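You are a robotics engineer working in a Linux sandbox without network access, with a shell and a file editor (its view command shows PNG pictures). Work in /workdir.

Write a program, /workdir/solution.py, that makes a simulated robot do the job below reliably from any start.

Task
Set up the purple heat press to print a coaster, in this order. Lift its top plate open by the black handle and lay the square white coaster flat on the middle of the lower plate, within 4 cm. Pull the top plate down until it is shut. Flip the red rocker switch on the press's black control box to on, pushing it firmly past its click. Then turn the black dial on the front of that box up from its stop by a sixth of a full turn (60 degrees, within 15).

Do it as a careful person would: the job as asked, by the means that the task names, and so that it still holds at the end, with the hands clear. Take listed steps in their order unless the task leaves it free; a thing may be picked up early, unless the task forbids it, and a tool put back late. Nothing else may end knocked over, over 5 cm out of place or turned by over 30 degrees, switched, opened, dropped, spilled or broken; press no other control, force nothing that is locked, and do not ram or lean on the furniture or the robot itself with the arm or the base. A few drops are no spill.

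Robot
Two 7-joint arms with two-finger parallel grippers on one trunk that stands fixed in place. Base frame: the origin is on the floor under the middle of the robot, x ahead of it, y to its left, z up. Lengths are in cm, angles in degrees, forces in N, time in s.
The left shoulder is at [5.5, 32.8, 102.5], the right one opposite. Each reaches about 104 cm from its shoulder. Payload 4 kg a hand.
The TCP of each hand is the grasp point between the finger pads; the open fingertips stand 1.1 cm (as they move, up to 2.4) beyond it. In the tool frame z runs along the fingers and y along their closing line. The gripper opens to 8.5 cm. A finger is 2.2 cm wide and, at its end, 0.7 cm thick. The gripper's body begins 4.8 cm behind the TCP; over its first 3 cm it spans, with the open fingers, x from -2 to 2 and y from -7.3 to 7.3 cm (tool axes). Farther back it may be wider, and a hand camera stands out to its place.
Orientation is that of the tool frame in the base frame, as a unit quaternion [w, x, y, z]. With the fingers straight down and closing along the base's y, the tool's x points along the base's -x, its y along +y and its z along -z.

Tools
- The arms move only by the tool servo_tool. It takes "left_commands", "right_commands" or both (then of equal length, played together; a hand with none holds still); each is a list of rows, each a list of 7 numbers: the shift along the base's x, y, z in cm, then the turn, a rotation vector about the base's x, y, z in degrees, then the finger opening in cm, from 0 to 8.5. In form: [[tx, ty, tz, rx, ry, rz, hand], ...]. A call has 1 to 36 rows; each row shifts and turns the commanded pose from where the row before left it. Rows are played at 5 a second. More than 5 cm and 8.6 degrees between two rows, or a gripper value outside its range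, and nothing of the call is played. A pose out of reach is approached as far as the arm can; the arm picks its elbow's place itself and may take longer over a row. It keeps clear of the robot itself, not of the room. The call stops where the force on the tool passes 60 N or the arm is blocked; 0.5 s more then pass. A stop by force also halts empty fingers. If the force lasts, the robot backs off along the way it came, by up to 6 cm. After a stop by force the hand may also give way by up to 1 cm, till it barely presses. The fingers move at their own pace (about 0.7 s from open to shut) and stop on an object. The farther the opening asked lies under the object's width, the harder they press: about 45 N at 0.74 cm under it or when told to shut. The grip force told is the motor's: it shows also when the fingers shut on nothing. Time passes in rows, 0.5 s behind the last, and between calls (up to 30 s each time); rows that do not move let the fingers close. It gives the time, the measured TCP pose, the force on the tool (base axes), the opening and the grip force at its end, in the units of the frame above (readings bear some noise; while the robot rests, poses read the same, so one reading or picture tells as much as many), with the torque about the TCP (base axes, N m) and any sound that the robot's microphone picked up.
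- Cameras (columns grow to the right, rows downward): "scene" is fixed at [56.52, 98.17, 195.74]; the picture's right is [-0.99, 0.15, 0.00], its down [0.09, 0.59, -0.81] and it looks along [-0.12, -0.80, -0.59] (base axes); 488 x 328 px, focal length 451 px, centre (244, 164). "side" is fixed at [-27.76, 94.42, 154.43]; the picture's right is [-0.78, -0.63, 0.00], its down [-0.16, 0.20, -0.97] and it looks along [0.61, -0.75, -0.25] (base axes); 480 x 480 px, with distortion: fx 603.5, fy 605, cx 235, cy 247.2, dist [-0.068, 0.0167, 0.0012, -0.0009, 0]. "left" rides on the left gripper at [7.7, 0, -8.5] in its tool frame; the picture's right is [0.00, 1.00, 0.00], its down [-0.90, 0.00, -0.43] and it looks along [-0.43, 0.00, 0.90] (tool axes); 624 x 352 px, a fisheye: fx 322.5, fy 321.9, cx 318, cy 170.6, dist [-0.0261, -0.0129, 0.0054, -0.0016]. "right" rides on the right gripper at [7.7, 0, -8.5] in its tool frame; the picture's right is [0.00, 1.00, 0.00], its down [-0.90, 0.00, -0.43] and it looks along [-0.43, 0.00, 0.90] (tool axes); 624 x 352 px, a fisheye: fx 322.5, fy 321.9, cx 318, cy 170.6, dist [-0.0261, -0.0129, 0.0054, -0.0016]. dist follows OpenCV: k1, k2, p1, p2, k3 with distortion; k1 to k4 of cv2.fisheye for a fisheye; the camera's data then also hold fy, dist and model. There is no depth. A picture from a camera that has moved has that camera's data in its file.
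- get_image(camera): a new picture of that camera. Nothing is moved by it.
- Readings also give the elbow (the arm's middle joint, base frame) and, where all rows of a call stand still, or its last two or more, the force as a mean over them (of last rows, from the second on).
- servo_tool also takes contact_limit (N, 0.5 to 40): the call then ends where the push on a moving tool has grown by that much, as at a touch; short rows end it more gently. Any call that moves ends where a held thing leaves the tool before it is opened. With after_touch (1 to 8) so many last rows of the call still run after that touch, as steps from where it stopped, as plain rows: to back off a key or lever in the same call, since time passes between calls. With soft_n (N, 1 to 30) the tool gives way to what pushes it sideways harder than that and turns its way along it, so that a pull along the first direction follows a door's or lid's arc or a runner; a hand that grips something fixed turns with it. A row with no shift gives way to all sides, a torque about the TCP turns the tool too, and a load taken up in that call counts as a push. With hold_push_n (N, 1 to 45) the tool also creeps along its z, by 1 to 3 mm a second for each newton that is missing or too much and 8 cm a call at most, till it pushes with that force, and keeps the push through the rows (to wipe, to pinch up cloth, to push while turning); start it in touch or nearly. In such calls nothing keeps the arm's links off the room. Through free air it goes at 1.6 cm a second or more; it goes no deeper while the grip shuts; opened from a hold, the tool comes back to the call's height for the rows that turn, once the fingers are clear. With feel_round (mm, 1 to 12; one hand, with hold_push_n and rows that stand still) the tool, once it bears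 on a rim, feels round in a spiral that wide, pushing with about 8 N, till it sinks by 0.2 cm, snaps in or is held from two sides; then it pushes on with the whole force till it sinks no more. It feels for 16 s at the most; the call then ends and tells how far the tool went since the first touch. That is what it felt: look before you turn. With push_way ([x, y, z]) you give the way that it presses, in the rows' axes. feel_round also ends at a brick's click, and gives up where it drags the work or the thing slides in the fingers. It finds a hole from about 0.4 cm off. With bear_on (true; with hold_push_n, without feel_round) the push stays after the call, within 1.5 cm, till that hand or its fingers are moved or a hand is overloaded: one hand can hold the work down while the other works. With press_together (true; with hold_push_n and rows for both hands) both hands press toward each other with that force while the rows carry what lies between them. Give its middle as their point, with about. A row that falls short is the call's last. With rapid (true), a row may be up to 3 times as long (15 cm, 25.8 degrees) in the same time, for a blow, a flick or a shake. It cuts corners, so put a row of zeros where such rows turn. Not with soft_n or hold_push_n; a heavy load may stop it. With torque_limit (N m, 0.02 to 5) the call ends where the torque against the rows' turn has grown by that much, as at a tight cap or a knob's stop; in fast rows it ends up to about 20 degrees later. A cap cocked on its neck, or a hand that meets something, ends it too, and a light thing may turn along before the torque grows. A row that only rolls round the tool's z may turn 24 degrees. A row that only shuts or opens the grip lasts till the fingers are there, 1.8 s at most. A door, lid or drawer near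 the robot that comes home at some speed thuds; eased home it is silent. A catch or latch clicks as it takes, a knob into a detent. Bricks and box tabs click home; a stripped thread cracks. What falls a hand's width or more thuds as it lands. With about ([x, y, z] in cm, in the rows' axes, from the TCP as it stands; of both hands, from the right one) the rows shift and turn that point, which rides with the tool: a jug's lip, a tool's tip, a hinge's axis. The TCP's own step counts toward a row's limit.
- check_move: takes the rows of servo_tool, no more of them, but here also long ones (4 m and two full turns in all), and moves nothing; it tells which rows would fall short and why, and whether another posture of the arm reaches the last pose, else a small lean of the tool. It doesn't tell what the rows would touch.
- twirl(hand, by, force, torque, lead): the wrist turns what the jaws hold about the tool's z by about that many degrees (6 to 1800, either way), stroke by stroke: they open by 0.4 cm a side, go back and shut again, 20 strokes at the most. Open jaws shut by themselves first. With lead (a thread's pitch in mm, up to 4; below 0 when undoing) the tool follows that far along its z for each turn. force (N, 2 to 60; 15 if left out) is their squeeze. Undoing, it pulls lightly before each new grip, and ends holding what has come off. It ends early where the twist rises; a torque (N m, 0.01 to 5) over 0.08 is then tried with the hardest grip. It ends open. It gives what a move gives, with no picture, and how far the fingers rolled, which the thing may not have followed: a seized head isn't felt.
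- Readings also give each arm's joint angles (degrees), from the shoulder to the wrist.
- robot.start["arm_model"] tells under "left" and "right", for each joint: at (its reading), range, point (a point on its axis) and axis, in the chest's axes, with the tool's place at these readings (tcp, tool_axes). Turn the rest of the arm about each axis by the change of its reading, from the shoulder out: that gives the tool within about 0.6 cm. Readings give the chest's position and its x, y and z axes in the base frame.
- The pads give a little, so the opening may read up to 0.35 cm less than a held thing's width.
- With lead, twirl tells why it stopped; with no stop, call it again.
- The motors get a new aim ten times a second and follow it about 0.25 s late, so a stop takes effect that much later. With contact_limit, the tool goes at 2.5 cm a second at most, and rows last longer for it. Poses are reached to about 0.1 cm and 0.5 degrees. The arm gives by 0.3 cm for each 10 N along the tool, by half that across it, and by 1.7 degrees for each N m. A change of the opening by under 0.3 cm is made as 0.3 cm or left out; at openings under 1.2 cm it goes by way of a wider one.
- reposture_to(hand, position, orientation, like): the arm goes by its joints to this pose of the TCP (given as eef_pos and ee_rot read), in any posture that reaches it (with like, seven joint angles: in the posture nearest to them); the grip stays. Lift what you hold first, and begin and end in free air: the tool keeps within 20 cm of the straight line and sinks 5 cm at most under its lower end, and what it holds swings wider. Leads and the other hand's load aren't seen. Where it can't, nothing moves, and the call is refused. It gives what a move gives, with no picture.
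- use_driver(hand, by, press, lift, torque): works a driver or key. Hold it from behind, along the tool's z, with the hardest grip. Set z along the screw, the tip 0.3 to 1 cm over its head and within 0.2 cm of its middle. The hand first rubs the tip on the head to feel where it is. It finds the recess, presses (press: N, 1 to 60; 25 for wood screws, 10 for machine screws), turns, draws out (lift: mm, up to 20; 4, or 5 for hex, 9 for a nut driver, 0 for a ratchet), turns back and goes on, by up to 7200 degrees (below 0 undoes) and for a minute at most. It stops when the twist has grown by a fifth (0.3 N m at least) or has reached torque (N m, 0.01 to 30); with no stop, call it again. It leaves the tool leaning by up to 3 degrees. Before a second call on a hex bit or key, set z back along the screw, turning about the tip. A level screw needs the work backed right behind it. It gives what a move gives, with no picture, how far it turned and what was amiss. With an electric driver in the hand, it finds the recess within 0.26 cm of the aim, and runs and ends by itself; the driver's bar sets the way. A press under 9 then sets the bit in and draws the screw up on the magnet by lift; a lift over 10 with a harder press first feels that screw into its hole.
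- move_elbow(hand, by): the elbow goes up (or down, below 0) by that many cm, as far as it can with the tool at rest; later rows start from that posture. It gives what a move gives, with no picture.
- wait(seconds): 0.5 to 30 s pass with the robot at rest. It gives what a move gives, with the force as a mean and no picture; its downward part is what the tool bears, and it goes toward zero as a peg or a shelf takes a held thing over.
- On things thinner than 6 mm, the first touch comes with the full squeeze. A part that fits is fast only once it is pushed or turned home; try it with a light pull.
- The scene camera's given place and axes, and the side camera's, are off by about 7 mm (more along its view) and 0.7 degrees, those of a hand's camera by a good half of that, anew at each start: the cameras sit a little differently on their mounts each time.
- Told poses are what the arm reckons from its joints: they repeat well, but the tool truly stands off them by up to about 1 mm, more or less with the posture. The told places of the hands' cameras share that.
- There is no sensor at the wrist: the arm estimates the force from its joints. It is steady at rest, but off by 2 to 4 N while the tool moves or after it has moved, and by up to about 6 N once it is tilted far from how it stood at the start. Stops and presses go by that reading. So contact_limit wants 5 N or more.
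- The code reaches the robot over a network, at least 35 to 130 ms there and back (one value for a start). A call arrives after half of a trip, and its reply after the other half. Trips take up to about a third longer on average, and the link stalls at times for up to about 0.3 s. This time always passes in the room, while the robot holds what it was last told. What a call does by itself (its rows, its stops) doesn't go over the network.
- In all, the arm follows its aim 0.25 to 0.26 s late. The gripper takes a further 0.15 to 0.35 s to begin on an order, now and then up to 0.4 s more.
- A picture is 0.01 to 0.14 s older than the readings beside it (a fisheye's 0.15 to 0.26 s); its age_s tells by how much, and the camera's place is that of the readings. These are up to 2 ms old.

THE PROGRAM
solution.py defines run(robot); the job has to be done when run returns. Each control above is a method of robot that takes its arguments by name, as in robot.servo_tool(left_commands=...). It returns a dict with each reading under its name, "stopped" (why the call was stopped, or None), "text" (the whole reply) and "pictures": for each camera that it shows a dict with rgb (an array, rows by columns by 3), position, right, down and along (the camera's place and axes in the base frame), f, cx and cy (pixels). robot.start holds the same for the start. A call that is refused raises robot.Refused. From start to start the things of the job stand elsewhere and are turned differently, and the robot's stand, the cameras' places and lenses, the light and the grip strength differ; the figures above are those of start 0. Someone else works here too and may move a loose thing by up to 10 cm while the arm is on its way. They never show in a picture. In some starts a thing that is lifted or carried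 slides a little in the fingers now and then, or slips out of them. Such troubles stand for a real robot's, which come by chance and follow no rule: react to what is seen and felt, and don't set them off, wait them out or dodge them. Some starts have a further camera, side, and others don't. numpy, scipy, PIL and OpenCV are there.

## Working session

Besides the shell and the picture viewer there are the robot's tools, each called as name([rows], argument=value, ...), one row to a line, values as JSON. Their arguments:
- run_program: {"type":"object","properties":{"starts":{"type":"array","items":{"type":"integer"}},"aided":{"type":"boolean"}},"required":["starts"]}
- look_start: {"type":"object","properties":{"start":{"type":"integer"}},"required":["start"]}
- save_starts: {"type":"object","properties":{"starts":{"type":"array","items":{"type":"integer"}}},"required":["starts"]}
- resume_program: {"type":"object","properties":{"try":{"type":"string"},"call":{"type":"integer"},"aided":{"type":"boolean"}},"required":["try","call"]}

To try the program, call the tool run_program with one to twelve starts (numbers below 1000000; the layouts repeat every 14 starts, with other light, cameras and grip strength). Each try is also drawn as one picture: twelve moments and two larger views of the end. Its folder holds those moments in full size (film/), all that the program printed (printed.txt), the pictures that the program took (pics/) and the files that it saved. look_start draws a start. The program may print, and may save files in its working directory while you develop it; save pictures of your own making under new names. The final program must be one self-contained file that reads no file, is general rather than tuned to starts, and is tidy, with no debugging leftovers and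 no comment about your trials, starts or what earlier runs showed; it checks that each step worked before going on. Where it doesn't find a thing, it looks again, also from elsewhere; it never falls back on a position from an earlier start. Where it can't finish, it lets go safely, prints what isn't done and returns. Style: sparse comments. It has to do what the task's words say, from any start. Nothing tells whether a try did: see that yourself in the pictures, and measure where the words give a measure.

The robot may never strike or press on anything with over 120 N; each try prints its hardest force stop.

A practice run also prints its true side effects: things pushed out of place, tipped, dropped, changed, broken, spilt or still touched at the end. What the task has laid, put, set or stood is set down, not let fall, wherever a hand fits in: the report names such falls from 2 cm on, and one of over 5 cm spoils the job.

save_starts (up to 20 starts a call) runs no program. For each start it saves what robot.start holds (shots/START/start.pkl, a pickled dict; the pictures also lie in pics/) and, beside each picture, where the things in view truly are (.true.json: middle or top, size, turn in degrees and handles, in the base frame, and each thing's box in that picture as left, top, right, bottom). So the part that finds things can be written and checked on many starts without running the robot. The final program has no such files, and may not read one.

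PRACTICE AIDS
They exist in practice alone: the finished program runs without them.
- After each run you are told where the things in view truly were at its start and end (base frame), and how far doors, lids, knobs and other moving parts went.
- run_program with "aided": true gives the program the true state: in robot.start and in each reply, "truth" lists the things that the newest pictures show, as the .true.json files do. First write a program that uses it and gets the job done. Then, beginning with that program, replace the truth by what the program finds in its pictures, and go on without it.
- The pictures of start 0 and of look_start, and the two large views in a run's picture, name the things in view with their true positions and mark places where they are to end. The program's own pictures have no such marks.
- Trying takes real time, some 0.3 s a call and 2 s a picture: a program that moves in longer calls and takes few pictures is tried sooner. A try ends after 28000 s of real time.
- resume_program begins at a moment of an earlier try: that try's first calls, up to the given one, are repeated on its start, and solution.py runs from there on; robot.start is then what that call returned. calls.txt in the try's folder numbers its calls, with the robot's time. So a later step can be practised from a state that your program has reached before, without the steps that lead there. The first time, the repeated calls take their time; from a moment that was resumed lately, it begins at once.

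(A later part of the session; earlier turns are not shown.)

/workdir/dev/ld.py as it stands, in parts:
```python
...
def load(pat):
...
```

run_program(starts=[44,45,46,47,48,49,50,51,52,53,54,55])

```text
start 44: the program ran to its end; ended at 259 s after 105 calls; force stops 0; side effects: none; picture: runs/020_start44/film.png
truly, at the start (base frame, cm): heat press top platen middle [78.4, -10.0, 102.4], turned to -0.0 degrees (shut 0.0, open 50.0); coaster blank middle [56.1, 3.3, 90.2], turned 55.0 degrees; heat press power switch middle [68.7, 9.5, 93.8], turned to -7.0 degrees (shut -7.0, open 7.0); heat press heat dial middle [68.0, 15.2, 93.8], turned to -0.0 degrees (shut 0.0, open 120.0); mug blank middle [57.0, 36.7, 94.8], turned -90.0 degrees; mug press jaw middle [71.9, 51.3, 97.0], turned to 80.0 degrees (shut 0.0, open 80.0); mug press power switch middle [71.7, 54.5, 93.8], turned to -7.0 degrees (shut -7.0, open 7.0)
truly, at the end (base frame, cm): heat press top platen middle [78.4, -10.0, 102.5], turned to 0.3 degrees (shut 0.0, open 50.0); coaster blank middle [76.9, -10.3, 99.4], turned 64.0 degrees; heat press power switch middle [68.7, 9.5, 93.8], turned to 7.0 degrees (shut -7.0, open 7.0); heat press heat dial middle [68.0, 15.2, 93.8], turned to 60.1 degrees (shut 0.0, open 120.0); mug blank middle [57.0, 36.7, 94.8], turned -90.0 degrees; mug press jaw middle [71.9, 51.3, 97.0], turned to 80.0 degrees (shut 0.0, open 80.0)
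truly, parts that move: heat press top platen turns from 0 (shut) to 50 (open) degrees: -0 at the start, -0 to 48.3 on the way, 0.3 at the end; heat press power switch turns from -7 (shut) to 7 (open) degrees: -7 at the start, -7 to 7 on the way, 7 at the end; heat press heat dial turns from 0 (shut) to 120 (open) degrees: -0 at the start, -0 to 60.1 on the way, 60.1 at the end; mug press jaw turns from 0 (shut) to 80 (open) degrees: 80 at the start, 80 to 80 on the way, 80 at the end; mug press power switch turns from -7 (shut) to 7 (open) degrees: -7 at the start, -7 to -7 on the way, -7 at the end; mug press heat dial turns from 0 (shut) to 120 (open) degrees: -0 at the start, -0 to -0 on the way, -0 at the end
The coaster is in the shut press, the switch is on and the dial is set.

start 45: the program ran to its end; ended at 279 s after 107 calls; force stops 0; side effects: none; picture: runs/020_start45/film.png
truly, at the start (base frame, cm): heat press top platen middle [73.4, -5.0, 102.4], turned to -0.0 degrees (shut 0.0, open 50.0); coaster blank middle [49.6, -24.1, 90.2], turned 162.0 degrees; heat press power switch middle [63.7, 14.5, 93.8], turned to -7.0 degrees (shut -7.0, open 7.0); heat press heat dial middle [63.0, 20.2, 93.8], turned to -0.0 degrees (shut 0.0, open 120.0); mug blank middle [52.0, 21.2, 94.8], turned -90.0 degrees; mug press jaw middle [66.9, 56.3, 97.0], turned to 80.0 degrees (shut 0.0, open 80.0)
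truly, at the end (base frame, cm): heat press top platen middle [73.4, -5.0, 102.5], turned to 0.3 degrees (shut 0.0, open 50.0); coaster blank middle [72.1, -5.6, 99.4], turned 157.0 degrees; heat press power switch middle [63.7, 14.5, 93.8], turned to 7.0 degrees (shut -7.0, open 7.0); heat press heat dial middle [63.0, 20.2, 93.8], turned to 60.6 degrees (shut 0.0, open 120.0); mug press jaw middle [66.9, 56.3, 97.0], turned to 80.0 degrees (shut 0.0, open 80.0); mug blank middle [52.0, 21.2, 94.8], turned -90.0 degrees; mug press heat dial middle [66.0, 65.2, 93.8], turned to -0.0 degrees (shut 0.0, open 120.0)
truly, parts that move: heat press top platen turns from 0 (shut) to 50 (open) degrees: -0 at the start, -0 to 49.3 on the way, 0.3 at the end; heat press power switch turns from -7 (shut) to 7 (open) degrees: -7 at the start, -7 to 7 on the way, 7 at the end; heat press heat dial turns from 0 (shut) to 120 (open) degrees: -0 at the start, -0 to 60.6 on the way, 60.6 at the end; mug press jaw turns from 0 (shut) to 80 (open) degrees: 80 at the start, 80 to 80 on the way, 80 at the end; mug press power switch turns from -7 (shut) to 7 (open) degrees: -7 at the start, -7 to -7 on the way, -7 at the end; mug press heat dial turns from 0 (shut) to 120 (open) degrees: -0 at the start, -0 to -0 on the way, -0 at the end; press bench middle drawer slides from 0 (shut) to 374 (open) mm: 0 at the start, 0 to 0 on the way, 0 at the end
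The coaster is in the shut press, the switch is on and the dial is set.

start 46: the program ran to its end; ended at 271 s after 103 calls; force stops 0; side effects: none; picture: runs/020_start46/film.png
truly, at the start (base frame, cm): heat press top platen middle [63.4, -5.0, 102.4], turned to -0.0 degrees (shut 0.0, open 50.0); coaster blank middle [40.8, -6.9, 90.2], turned 48.0 degrees; heat press power switch middle [53.7, 14.5, 93.8], turned to -7.0 degrees (shut -7.0, open 7.0); heat press heat dial middle [53.0, 20.2, 93.8], turned to -0.0 degrees (shut 0.0, open 120.0); mug blank middle [42.0, 21.8, 94.8], turned -90.0 degrees; mug press jaw middle [56.9, 56.3, 97.0], turned to 80.0 degrees (shut 0.0, open 80.0); mug press power switch middle [56.7, 59.5, 93.8], turned to -7.0 degrees (shut -7.0, open 7.0); mug press heat dial middle [56.0, 65.2, 93.8], turned to -0.0 degrees (shut 0.0, open 120.0); press bench middle drawer middle [51.8, 50.0, 75.3], slid to 0.0 (shut 0.0, open 37.4)
truly, at the end (base frame, cm): heat press top platen middle [63.4, -5.0, 102.5], turned to 0.3 degrees (shut 0.0, open 50.0); coaster blank middle [62.2, -4.8, 99.4], turned 49.0 degrees; heat press power switch middle [53.7, 14.5, 93.8], turned to 7.0 degrees (shut -7.0, open 7.0); heat press heat dial middle [53.0, 20.2, 93.8], turned to 59.5 degrees (shut 0.0, open 120.0); mug press jaw middle [56.9, 56.3, 97.0], turned to 80.0 degrees (shut 0.0, open 80.0); mug blank middle [42.0, 21.8, 94.8], turned -90.0 degrees; mug press power switch middle [56.7, 59.5, 93.8], turned to -7.0 degrees (shut -7.0, open 7.0)
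truly, parts that move: heat press top platen turns from 0 (shut) to 50 (open) degrees: -0 at the start, -0 to 49.3 on the way, 0.3 at the end; heat press power switch turns from -7 (shut) to 7 (open) degrees: -7 at the start, -7 to 7 on the way, 7 at the end; heat press heat dial turns from 0 (shut) to 120 (open) degrees: -0 at the start, -0 to 59.5 on the way, 59.5 at the end; mug press jaw turns from 0 (shut) to 80 (open) degrees: 80 at the start, 80 to 80 on the way, 80 at the end; mug press power switch turns from -7 (shut) to 7 (open) degrees: -7 at the start, -7 to -7 on the way, -7 at the end; mug press heat dial turns from 0 (shut) to 120 (open) degrees: -0 at the start, -0 to -0 on the way, -0 at the end; press bench middle drawer slides from 0 (shut) to 374 (open) mm: 0 at the start, 0 to 0 on the way, 0 at the end
The coaster is in the shut press, the switch is on and the dial is set.

start 47: the program ran to its end; ended at 263 s after 103 calls; force stops 0; side effects: none; picture: runs/020_start47/film.png
truly, at the start (base frame, cm): heat press top platen middle [63.4, -15.0, 102.4], turned to -0.0 degrees (shut 0.0, open 50.0); coaster blank middle [39.5, -11.8, 90.2], turned 109.0 degrees; heat press power switch middle [53.7, 4.5, 93.8], turned to -7.0 degrees (shut -7.0, open 7.0); heat press heat dial middle [53.0, 10.2, 93.8], turned to -0.0 degrees (shut 0.0, open 120.0); mug blank middle [42.0, 13.9, 94.8], turned -90.0 degrees; mug press jaw middle [56.9, 46.3, 97.0], turned to 80.0 degrees (shut 0.0, open 80.0); mug press heat dial middle [56.0, 55.2, 93.8], turned to -0.0 degrees (shut 0.0, open 120.0); press cloth middle [44.0, 65.0, 90.3], its own corners [[50.6, 58.4, 90.1], [50.7, 59.0, 90.3], [50.3, 58.9, 90.4], [49.9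, 58.5, 90.6]], 27% lying open; press bench middle drawer middle [51.8, 40.0, 75.3], slid to 0.0 (shut 0.0, open 37.4)
truly, at the end (base frame, cm): heat press top platen middle [63.4, -15.0, 102.5], turned to 0.3 degrees (shut 0.0, open 50.0); coaster blank middle [62.0, -15.2, 99.4], turned 104.0 degrees; heat press power switch middle [53.7, 4.5, 93.8], turned to 7.0 degrees (shut -7.0, open 7.0); heat press heat dial middle [53.0, 10.2, 93.8], turned to 59.3 degrees (shut 0.0, open 120.0); mug blank middle [42.0, 13.9, 94.8], turned -90.0 degrees; mug press jaw middle [56.9, 46.3, 97.0], turned to 80.0 degrees (shut 0.0, open 80.0)
truly, parts that move: heat press top platen turns from 0 (shut) to 50 (open) degrees: -0 at the start, -0 to 49 on the way, 0.3 at the end; heat press power switch turns from -7 (shut) to 7 (open) degrees: -7 at the start, -7 to 7 on the way, 7 at the end; heat press heat dial turns from 0 (shut) to 120 (open) degrees: -0 at the start, -0 to 59.3 on the way, 59.3 at the end; mug press jaw turns from 0 (shut) to 80 (open) degrees: 80 at the start, 80 to 80 on the way, 80 at the end; mug press heat dial turns from 0 (shut) to 120 (open) degrees: -0 at the start, -0 to -0 on the way, -0 at the end; press bench middle drawer slides from 0 (shut) to 374 (open) mm: 0 at the start, 0 to 0 on the way, 0 at the end; mug press power switch turns from -7 (shut) to 7 (open) degrees: -7 at the start, -7 to -7 on the way, -7 at the end
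The coaster is in the shut press, the switch is on and the dial is set.

start 48: the program ran to its end; ended at 274 s after 101 calls; force stops 0; side effects: none; picture: runs/020_start48/film.png
truly, at the start (base frame, cm): heat press top platen middle [68.4, 0.0, 102.4], turned to -0.0 degrees (shut 0.0, open 50.0); coaster blank middle [45.8, -23.3, 90.2], turned 89.0 degrees; heat press power switch middle [58.7, 19.5, 93.8], turned to -7.0 degrees (shut -7.0, open 7.0); heat press heat dial middle [58.0, 25.2, 93.8], turned to -0.0 degrees (shut 0.0, open 120.0); mug blank middle [47.0, 29.9, 94.8], turned -90.0 degrees; mug press jaw middle [61.9, 61.3, 97.0], turned to 80.0 degrees (shut 0.0, open 80.0)
truly, at the end (base frame, cm): heat press top platen middle [68.4, 0.0, 102.5], turned to 0.3 degrees (shut 0.0, open 50.0); coaster blank middle [67.3, -0.3, 99.4], turned 100.0 degrees; heat press power switch middle [58.7, 19.5, 93.8], turned to 7.0 degrees (shut -7.0, open 7.0); heat press heat dial middle [58.0, 25.2, 93.8], turned to 59.8 degrees (shut 0.0, open 120.0); mug blank middle [47.0, 29.9, 94.8], turned -90.0 degrees; mug press jaw middle [61.9, 61.3, 97.0], turned to 80.0 degrees (shut 0.0, open 80.0)
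truly, parts that move: heat press top platen turns from 0 (shut) to 50 (open) degrees: -0 at the start, -0 to 49 on the way, 0.3 at the end; heat press power switch turns from -7 (shut) to 7 (open) degrees: -7 at the start, -7 to 7 on the way, 7 at the end; heat press heat dial turns from 0 (shut) to 120 (open) degrees: -0 at the start, -0 to 59.8 on the way, 59.8 at the end; mug press jaw turns from 0 (shut) to 80 (open) degrees: 80 at the start, 80 to 80 on the way, 80 at the end; mug press heat dial turns from 0 (shut) to 120 (open) degrees: -0 at the start, -0 to -0 on the way, -0 at the end; mug press power switch turns from -7 (shut) to 7 (open) degrees: -7 at the start, -7 to -7 on the way, -7 at the end
The coaster is in the shut press, the switch is on and the dial is set.

start 49: the program ran to its end; ended at 274 s after 104 calls; force stops 0; side effects: none; picture: runs/020_start49/film.png
truly, at the start (base frame, cm): heat press top platen middle [58.4, -5.0, 102.4], turned to -0.0 degrees (shut 0.0, open 50.0); coaster blank middle [35.0, -12.4, 90.2], turned -83.0 degrees; heat press power switch middle [48.7, 14.5, 93.8], turned to -7.0 degrees (shut -7.0, open 7.0); heat press heat dial middle [48.0, 20.2, 93.8], turned to -0.0 degrees (shut 0.0, open 120.0); mug blank middle [37.0, 13.6, 94.8], turned -90.0 degrees; mug press jaw middle [51.9, 56.3, 97.0], turned to 80.0 degrees (shut 0.0, open 80.0); mug press heat dial middle [51.0, 65.2, 93.8], turned to -0.0 degrees (shut 0.0, open 120.0); press bench middle drawer middle [46.8, 50.0, 75.3], slid to 0.0 (shut 0.0, open 37.4)
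truly, at the end (base frame, cm): heat press top platen middle [58.4, -5.0, 102.5], turned to 0.2 degrees (shut 0.0, open 50.0); coaster blank middle [57.1, -5.3, 99.4], turned -84.0 degrees; heat press power switch middle [48.7, 14.5, 93.8], turned to 7.0 degrees (shut -7.0, open 7.0); heat press heat dial middle [48.0, 20.2, 93.8], turned to 59.7 degrees (shut 0.0, open 120.0); mug press jaw middle [51.9, 56.3, 97.0], turned to 80.0 degrees (shut 0.0, open 80.0); mug blank middle [37.0, 13.6, 94.8], turned -90.0 degrees
truly, parts that move: heat press top platen turns from 0 (shut) to 50 (open) degrees: -0 at the start, -0 to 49.5 on the way, 0.2 at the end; heat press power switch turns from -7 (shut) to 7 (open) degrees: -7 at the start, -7 to 7 on the way, 7 at the end; heat press heat dial turns from 0 (shut) to 120 (open) degrees: -0 at the start, -0 to 59.7 on the way, 59.7 at the end; mug press jaw turns from 0 (shut) to 80 (open) degrees: 80 at the start, 80 to 80 on the way, 80 at the end; mug press heat dial turns from 0 (shut) to 120 (open) degrees: -0 at the start, -0 to -0 on the way, -0 at the end; press bench middle drawer slides from 0 (shut) to 374 (open) mm: 0 at the start, 0 to 0 on the way, 0 at the end; mug press power switch turns from -7 (shut) to 7 (open) degrees: -7 at the start, -7 to -7 on the way, -7 at the end
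The coaster is in the shut press, the switch is on and the dial is set.

start 50: the program ran to its end; ended at 284 s after 104 calls; force stops 0; side effects: none; picture: runs/020_start50/film.png
truly, at the start (base frame, cm): heat press top platen middle [58.4, -10.0, 102.4], turned to -0.0 degrees (shut 0.0, open 50.0); coaster blank middle [37.2, 12.4, 90.2], turned 140.0 degrees; heat press power switch middle [48.7, 9.5, 93.8], turned to -7.0 degrees (shut -7.0, open 7.0); heat press heat dial middle [48.0, 15.2, 93.8], turned to -0.0 degrees (shut 0.0, open 120.0); mug blank middle [37.0, 36.5, 94.8], turned -90.0 degrees; mug press jaw middle [51.9, 51.3, 97.0], turned to 80.0 degrees (shut 0.0, open 80.0); mug press heat dial middle [51.0, 60.2, 93.8], turned to -0.0 degrees (shut 0.0, open 120.0); press bench middle drawer middle [46.8, 45.0, 75.3], slid to 0.0 (shut 0.0, open 37.4); press cloth middle [39.0, 70.0, 90.3], its own corners [[45.6, 63.4, 90.1], [45.7, 64.0, 90.3], [45.3, 63.9, 90.4], [44.9, 63.5, 90.6]], 27% lying open
truly, at the end (base frame, cm): heat press top platen middle [58.4, -10.0, 102.5], turned to 0.3 degrees (shut 0.0, open 50.0); coaster blank middle [56.9, -10.6, 99.4], turned 140.0 degrees; heat press power switch middle [48.7, 9.5, 93.8], turned to 7.0 degrees (shut -7.0, open 7.0); heat press heat dial middle [48.0, 15.2, 93.8], turned to 59.5 degrees (shut 0.0, open 120.0); mug blank middle [37.0, 36.5, 94.8], turned -90.0 degrees; mug press jaw middle [51.9, 51.3, 97.0], turned to 80.0 degrees (shut 0.0, open 80.0)
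truly, parts that move: heat press top platen turns from 0 (shut) to 50 (open) degrees: -0 at the start, -0 to 49.4 on the way, 0.3 at the end; heat press power switch turns from -7 (shut) to 7 (open) degrees: -7 at the start, -7 to 7 on the way, 7 at the end; heat press heat dial turns from 0 (shut) to 120 (open) degrees: -0 at the start, -0 to 59.5 on the way, 59.5 at the end; mug press jaw turns from 0 (shut) to 80 (open) degrees: 80 at the start, 80 to 80 on the way, 80 at the end; mug press heat dial turns from 0 (shut) to 120 (open) degrees: -0 at the start, -0 to -0 on the way, -0 at the end; press bench middle drawer slides from 0 (shut) to 374 (open) mm: 0 at the start, 0 to 0 on the way, 0 at the end; mug press power switch turns from -7 (shut) to 7 (open) degrees: -7 at the start, -7 to -7 on the way, -7 at the end
The coaster is in the shut press, the switch is on and the dial is set.

start 51: the program ran to its end; ended at 275 s after 103 calls; force stops 0; side effects: none; picture: runs/020_start51/film.png
truly, at the start (base frame, cm): heat press top platen middle [68.4, -10.0, 102.4], turned to -0.0 degrees (shut 0.0, open 50.0); coaster blank middle [45.0, -16.0, 90.2], turned 65.0 degrees; heat press power switch middle [58.7, 9.5, 93.8], turned to -7.0 degrees (shut -7.0, open 7.0); heat press heat dial middle [58.0, 15.2, 93.8], turned to -0.0 degrees (shut 0.0, open 120.0); mug blank middle [47.0, 15.1, 94.8], turned -90.0 degrees; mug press jaw middle [61.9, 51.3, 97.0], turned to 80.0 degrees (shut 0.0, open 80.0); mug press power switch middle [61.7, 54.5, 93.8], turned to -7.0 degrees (shut -7.0, open 7.0); mug press heat dial middle [61.0, 60.2, 93.8], turned to -0.0 degrees (shut 0.0, open 120.0); press bench middle drawer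 middle [56.8, 45.0, 75.3], slid to 0.0 (shut 0.0, open 37.4); press cloth middle [49.0, 70.0, 90.3], its own corners [[55.6, 63.4, 90.1], [55.7, 64.0, 90.3], [55.3, 63.9, 90.4], [54.9, 63.5, 90.6]], 27% lying open
truly, at the end (base frame, cm): heat press top platen middle [68.4, -10.0, 102.5], turned to 0.3 degrees (shut 0.0, open 50.0); coaster blank middle [67.0, -10.6, 99.4], turned 66.0 degrees; heat press power switch middle [58.7, 9.5, 93.8], turned to 7.0 degrees (shut -7.0, open 7.0); heat press heat dial middle [58.0, 15.2, 93.8], turned to 60.0 degrees (shut 0.0, open 120.0); mug press jaw middle [61.9, 51.3, 97.0], turned to 80.0 degrees (shut 0.0, open 80.0); mug blank middle [47.0, 15.1, 94.8], turned -90.0 degrees; mug press power switch middle [61.7, 54.5, 93.8], turned to -7.0 degrees (shut -7.0, open 7.0)
truly, parts that move: heat press top platen turns from 0 (shut) to 50 (open) degrees: -0 at the start, -0 to 49.4 on the way, 0.3 at the end; heat press power switch turns from -7 (shut) to 7 (open) degrees: -7 at the start, -7 to 7 on the way, 7 at the end; heat press heat dial turns from 0 (shut) to 120 (open) degrees: -0 at the start, -0 to 60.1 on the way, 60 at the end; mug press jaw turns from 0 (shut) to 80 (open) degrees: 80 at the start, 80 to 80 on the way, 80 at the end; mug press power switch turns from -7 (shut) to 7 (open) degrees: -7 at the start, -7 to -7 on the way, -7 at the end; mug press heat dial turns from 0 (shut) to 120 (open) degrees: -0 at the start, -0 to -0 on the way, -0 at the end; press bench middle drawer slides from 0 (shut) to 374 (open) mm: 0 at the start, 0 to 0 on the way, 0 at the end
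The coaster is in the shut press, the switch is on and the dial is set.

start 52: the program ran to its end; ended at 261 s after 101 calls; force stops 0; side effects: none; picture: runs/020_start52/film.png
truly, at the start (base frame, cm): heat press top platen middle [63.4, -15.0, 102.4], turned to -0.0 degrees (shut 0.0, open 50.0); coaster blank middle [43.1, -27.8, 90.2], turned -174.0 degrees; heat press power switch middle [53.7, 4.5, 93.8], turned to -7.0 degrees (shut -7.0, open 7.0); heat press heat dial middle [53.0, 10.2, 93.8], turned to -0.0 degrees (shut 0.0, open 120.0); mug press jaw middle [56.9, 46.3, 97.0], turned to 80.0 degrees (shut 0.0, open 80.0); mug press heat dial middle [56.0, 55.2, 93.8], turned to -0.0 degrees (shut 0.0, open 120.0); mug blank middle [42.0, 1.6, 94.8], turned -90.0 degrees; press cloth middle [44.0, 65.0, 90.3], its own corners [[50.6, 58.4, 90.1], [50.7, 59.0, 90.3], [50.3, 58.9, 90.4], [49.9, 58.5, 90.6]], 27% lying open; press bench middle drawer middle [51.8, 40.0, 75.3], slid to 0.0 (shut 0.0, open 37.4)
truly, at the end (base frame, cm): heat press top platen middle [63.4, -15.0, 102.5], turned to 0.2 degrees (shut 0.0, open 50.0); coaster blank middle [61.8, -15.4, 99.4], turned -171.0 degrees; heat press power switch middle [53.7, 4.5, 93.8], turned to 7.0 degrees (shut -7.0, open 7.0); heat press heat dial middle [53.0, 10.2, 93.8], turned to 60.2 degrees (shut 0.0, open 120.0); mug press jaw middle [56.9, 46.3, 97.0], turned to 80.0 degrees (shut 0.0, open 80.0); mug blank middle [42.0, 1.6, 94.8], turned -90.0 degrees
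truly, parts that move: heat press top platen turns from 0 (shut) to 50 (open) degrees: -0 at the start, -0 to 49.6 on the way, 0.2 at the end; heat press power switch turns from -7 (shut) to 7 (open) degrees: -7 at the start, -7 to 7 on the way, 7 at the end; heat press heat dial turns from 0 (shut) to 120 (open) degrees: -0 at the start, -0 to 60.2 on the way, 60.2 at the end; mug press jaw turns from 0 (shut) to 80 (open) degrees: 80 at the start, 80 to 80 on the way, 80 at the end; mug press heat dial turns from 0 (shut) to 120 (open) degrees: -0 at the start, -0 to -0 on the way, -0 at the end; press bench middle drawer slides from 0 (shut) to 374 (open) mm: 0 at the start, 0 to 0 on the way, 0 at the end; mug press power switch turns from -7 (shut) to 7 (open) degrees: -7 at the start, -7 to -7 on the way, -7 at the end
The coaster is in the shut press, the switch is on and the dial is set.

start 53: the program ran to its end; ended at 279 s after 104 calls; force stops 0; side effects: none; picture: runs/020_start53/film.png
truly, at the start (base frame, cm): heat press top platen middle [58.4, -10.0, 102.4], turned to -0.0 degrees (shut 0.0, open 50.0); coaster blank middle [36.2, -3.7, 90.2], turned 126.0 degrees; heat press power switch middle [48.7, 9.5, 93.8], turned to -7.0 degrees (shut -7.0, open 7.0); heat press heat dial middle [48.0, 15.2, 93.8], turned to -0.0 degrees (shut 0.0, open 120.0); mug blank middle [37.0, 42.1, 94.8], turned -90.0 degrees; mug press jaw middle [51.9, 51.3, 97.0], turned to 80.0 degrees (shut 0.0, open 80.0); mug press power switch middle [51.7, 54.5, 93.8], turned to -7.0 degrees (shut -7.0, open 7.0); mug press heat dial middle [51.0, 60.2, 93.8], turned to -0.0 degrees (shut 0.0, open 120.0); press bench middle drawer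 middle [46.8, 45.0, 75.3], slid to 0.0 (shut 0.0, open 37.4); press cloth middle [39.0, 70.0, 90.3], its own corners [[45.6, 63.4, 90.1], [45.7, 64.0, 90.3], [45.3, 63.9, 90.4], [44.9, 63.5, 90.6]], 27% lying open
truly, at the end (base frame, cm): heat press top platen middle [58.4, -10.0, 102.5], turned to 0.3 degrees (shut 0.0, open 50.0); coaster blank middle [56.6, -10.5, 99.4], turned 119.0 degrees; heat press power switch middle [48.7, 9.5, 93.8], turned to 7.0 degrees (shut -7.0, open 7.0); heat press heat dial middle [48.0, 15.2, 93.8], turned to 59.7 degrees (shut 0.0, open 120.0); mug blank middle [37.0, 42.1, 94.8], turned -90.0 degrees; mug press jaw middle [51.9, 51.3, 97.0], turned to 80.0 degrees (shut 0.0, open 80.0); mug press power switch middle [51.7, 54.5, 93.8], turned to -7.0 degrees (shut -7.0, open 7.0); mug press heat dial middle [51.0, 60.2, 93.8], turned to -0.0 degrees (shut 0.0, open 120.0)
truly, parts that move: heat press top platen turns from 0 (shut) to 50 (open) degrees: -0 at the start, -0 to 49.5 on the way, 0.3 at the end; heat press power switch turns from -7 (shut) to 7 (open) degrees: -7 at the start, -7 to 7 on the way, 7 at the end; heat press heat dial turns from 0 (shut) to 120 (open) degrees: -0 at the start, -0 to 59.7 on the way, 59.7 at the end; mug press jaw turns from 0 (shut) to 80 (open) degrees: 80 at the start, 80 to 80 on the way, 80 at the end; mug press power switch turns from -7 (shut) to 7 (open) degrees: -7 at the start, -7 to -7 on the way, -7 at the end; mug press heat dial turns from 0 (shut) to 120 (open) degrees: -0 at the start, -0 to -0 on the way, -0 at the end; press bench middle drawer slides from 0 (shut) to 374 (open) mm: 0 at the start, 0 to 0 on the way, 0 at the end
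The coaster is in the shut press, the switch is on and the dial is set.

start 54: the program ran to its end; ended at 263 s after 102 calls; force stops 0; side effects: none; picture: runs/020_start54/film.png
truly, at the start (base frame, cm): heat press top platen middle [58.4, -10.0, 102.4], turned to -0.0 degrees (shut 0.0, open 50.0); coaster blank middle [34.8, -15.9, 90.2], turned 173.0 degrees; heat press power switch middle [48.7, 9.5, 93.8], turned to -7.0 degrees (shut -7.0, open 7.0); heat press heat dial middle [48.0, 15.2, 93.8], turned to -0.0 degrees (shut 0.0, open 120.0); mug blank middle [37.0, 37.0, 94.8], turned -90.0 degrees; mug press jaw middle [51.9, 51.3, 97.0], turned to 80.0 degrees (shut 0.0, open 80.0); mug press heat dial middle [51.0, 60.2, 93.8], turned to -0.0 degrees (shut 0.0, open 120.0); press bench middle drawer middle [46.8, 45.0, 75.3], slid to 0.0 (shut 0.0, open 37.4); press cloth middle [39.0, 70.0, 90.3], its own corners [[45.6, 63.4, 90.1], [45.7, 64.0, 90.3], [45.3, 63.9, 90.4], [44.9, 63.5, 90.6]], 27% lying open
truly, at the end (base frame, cm): heat press top platen middle [58.4, -10.0, 102.5], turned to 0.3 degrees (shut 0.0, open 50.0); coaster blank middle [57.1, -10.5, 99.4], turned 171.0 degrees; heat press power switch middle [48.7, 9.5, 93.8], turned to 7.0 degrees (shut -7.0, open 7.0); heat press heat dial middle [48.0, 15.2, 93.8], turned to 59.7 degrees (shut 0.0, open 120.0); mug blank middle [36.9, 37.0, 94.8], turned -90.0 degrees; mug press jaw middle [51.9, 51.3, 97.0], turned to 80.0 degrees (shut 0.0, open 80.0)
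truly, parts that move: heat press top platen turns from 0 (shut) to 50 (open) degrees: -0 at the start, -0 to 49.6 on the way, 0.3 at the end; heat press power switch turns from -7 (shut) to 7 (open) degrees: -7 at the start, -7 to 7 on the way, 7 at the end; heat press heat dial turns from 0 (shut) to 120 (open) degrees: -0 at the start, -0 to 59.7 on the way, 59.7 at the end; mug press jaw turns from 0 (shut) to 80 (open) degrees: 80 at the start, 80 to 80 on the way, 80 at the end; mug press heat dial turns from 0 (shut) to 120 (open) degrees: -0 at the start, -0 to -0 on the way, -0 at the end; press bench middle drawer slides from 0 (shut) to 374 (open) mm: 0 at the start, 0 to 0 on the way, 0 at the end
The coaster is in the shut press, the switch is on and the dial is set.

start 55: the program ran to its end; ended at 263 s after 108 calls; force stops 0; side effects: none; picture: runs/020_start55/film.png
truly, at the start (base frame, cm): heat press top platen middle [63.4, -10.0, 102.4], turned to -0.0 degrees (shut 0.0, open 50.0); coaster blank middle [41.9, -12.7, 90.2], turned 85.0 degrees; heat press power switch middle [53.7, 9.5, 93.8], turned to -7.0 degrees (shut -7.0, open 7.0); heat press heat dial middle [53.0, 15.2, 93.8], turned to -0.0 degrees (shut 0.0, open 120.0); mug blank middle [42.0, 27.7, 94.8], turned -90.0 degrees; mug press jaw middle [56.9, 51.3, 97.0], turned to 80.0 degrees (shut 0.0, open 80.0); mug press heat dial middle [56.0, 60.2, 93.8], turned to -0.0 degrees (shut 0.0, open 120.0); press bench middle drawer middle [51.8, 45.0, 75.3], slid to 0.0 (shut 0.0, open 37.4); press cloth middle [44.0, 70.0, 90.3], its own corners [[50.6, 63.4, 90.1], [50.7, 64.0, 90.3], [50.3, 63.9, 90.4], [49.9, 63.5, 90.6]], 27% lying open
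truly, at the end (base frame, cm): heat press top platen middle [63.4, -10.0, 102.5], turned to 0.2 degrees (shut 0.0, open 50.0); coaster blank middle [61.9, -10.5, 99.4], turned 84.0 degrees; heat press power switch middle [53.7, 9.5, 93.8], turned to 7.0 degrees (shut -7.0, open 7.0); heat press heat dial middle [53.0, 15.2, 93.8], turned to 59.4 degrees (shut 0.0, open 120.0); mug blank middle [42.0, 27.7, 94.8], turned -90.0 degrees; mug press jaw middle [56.9, 51.3, 97.0], turned to 80.0 degrees (shut 0.0, open 80.0)
truly, parts that move: heat press top platen turns from 0 (shut) to 50 (open) degrees: -0 at the start, -0 to 49.6 on the way, 0.2 at the end; heat press power switch turns from -7 (shut) to 7 (open) degrees: -7 at the start, -7 to 7 on the way, 7 at the end; heat press heat dial turns from 0 (shut) to 120 (open) degrees: -0 at the start, -0 to 59.4 on the way, 59.4 at the end; mug press jaw turns from 0 (shut) to 80 (open) degrees: 80 at the start, 80 to 80 on the way, 80 at the end; mug press heat dial turns from 0 (shut) to 120 (open) degrees: -0 at the start, -0 to -0 on the way, -0 at the end; press bench middle drawer slides from 0 (shut) to 374 (open) mm: 0 at the start, 0 to 0 on the way, 0 at the end; mug press power switch turns from -7 (shut) to 7 (open) degrees: -7 at the start, -7 to -7 on the way, -7 at the end
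The coaster is in the shut press, the switch is on and the dial is set.
```

View /workdir/runs/020_start54/film.png

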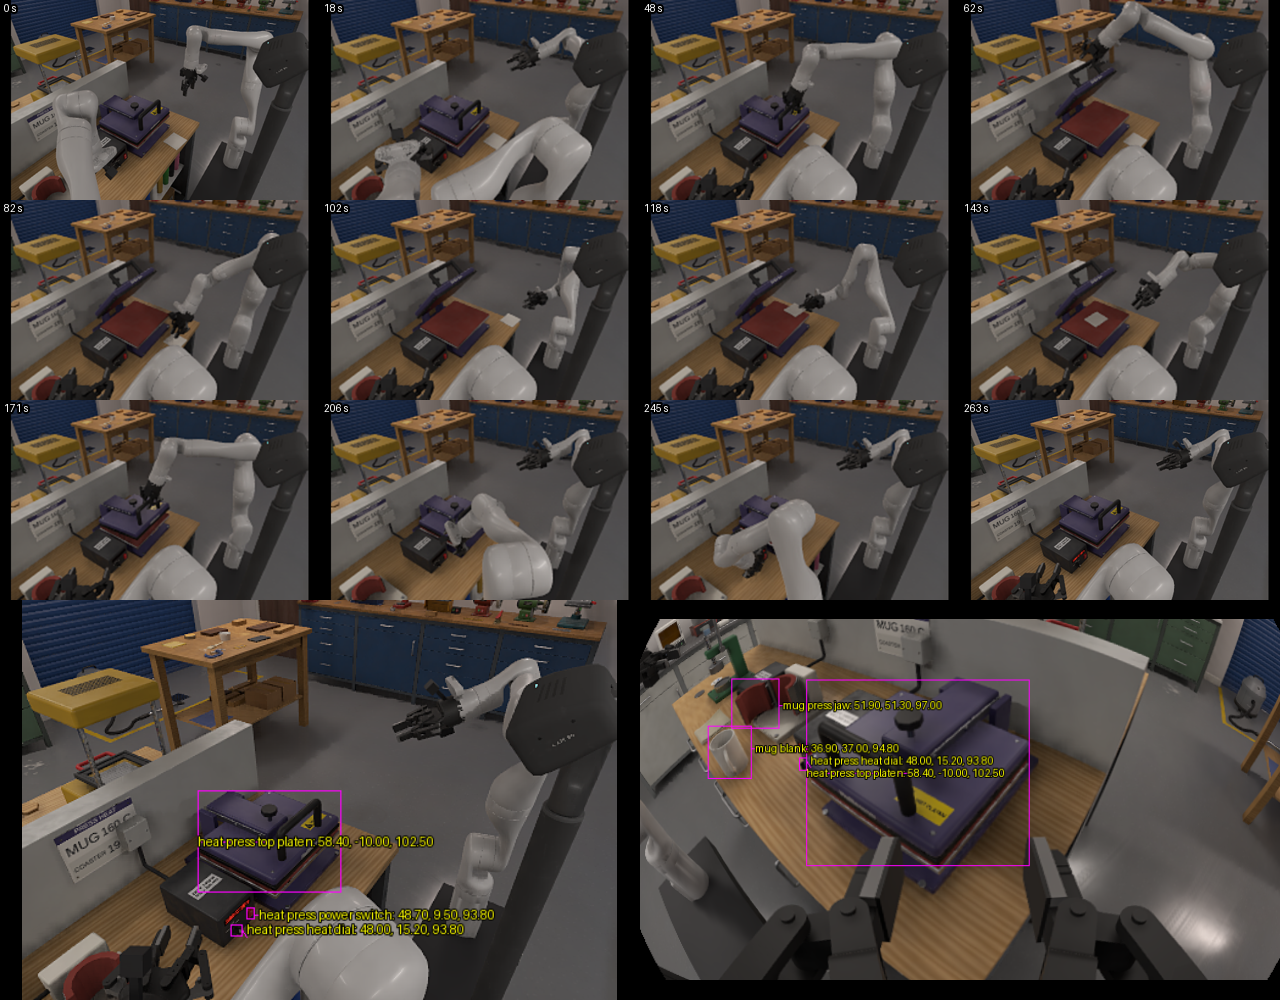

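```bash
cd /workdir; ls runs/020_start54 runs/020_start54/film; python3 - <<'E'
import json,glob
for s in (12,):
    for f in sorted(glob.glob(f'/workdir/shots/{s}/pics/*scene*.true.json')):
        d=json.load(open(f)); d=d if isinstance(d,list) else d.get('things',d)
        print([t for t in d if t['name']=='mug blank'])
E
```

```text
runs/020_start54:
calls.txt
film
film.png
pics
printed.txt
solution.py

runs/020_start54/film:
00_0s.png
01_18s.png
02_48s.png
03_62s.png
04_82s.png
05_102s.png
06_118s.png
07_143s.png
08_171s.png
09_206s.png
10_245s.png
11_263s.png
[{'name': 'mug blank', 'centre': [37.0, 37.0, 94.8], 'size': [11.3, 7.8, 9.5], 'yaw': -90.0, 'tilt': 0, 'foot_top_z': [90.0, 99.5]}]
```

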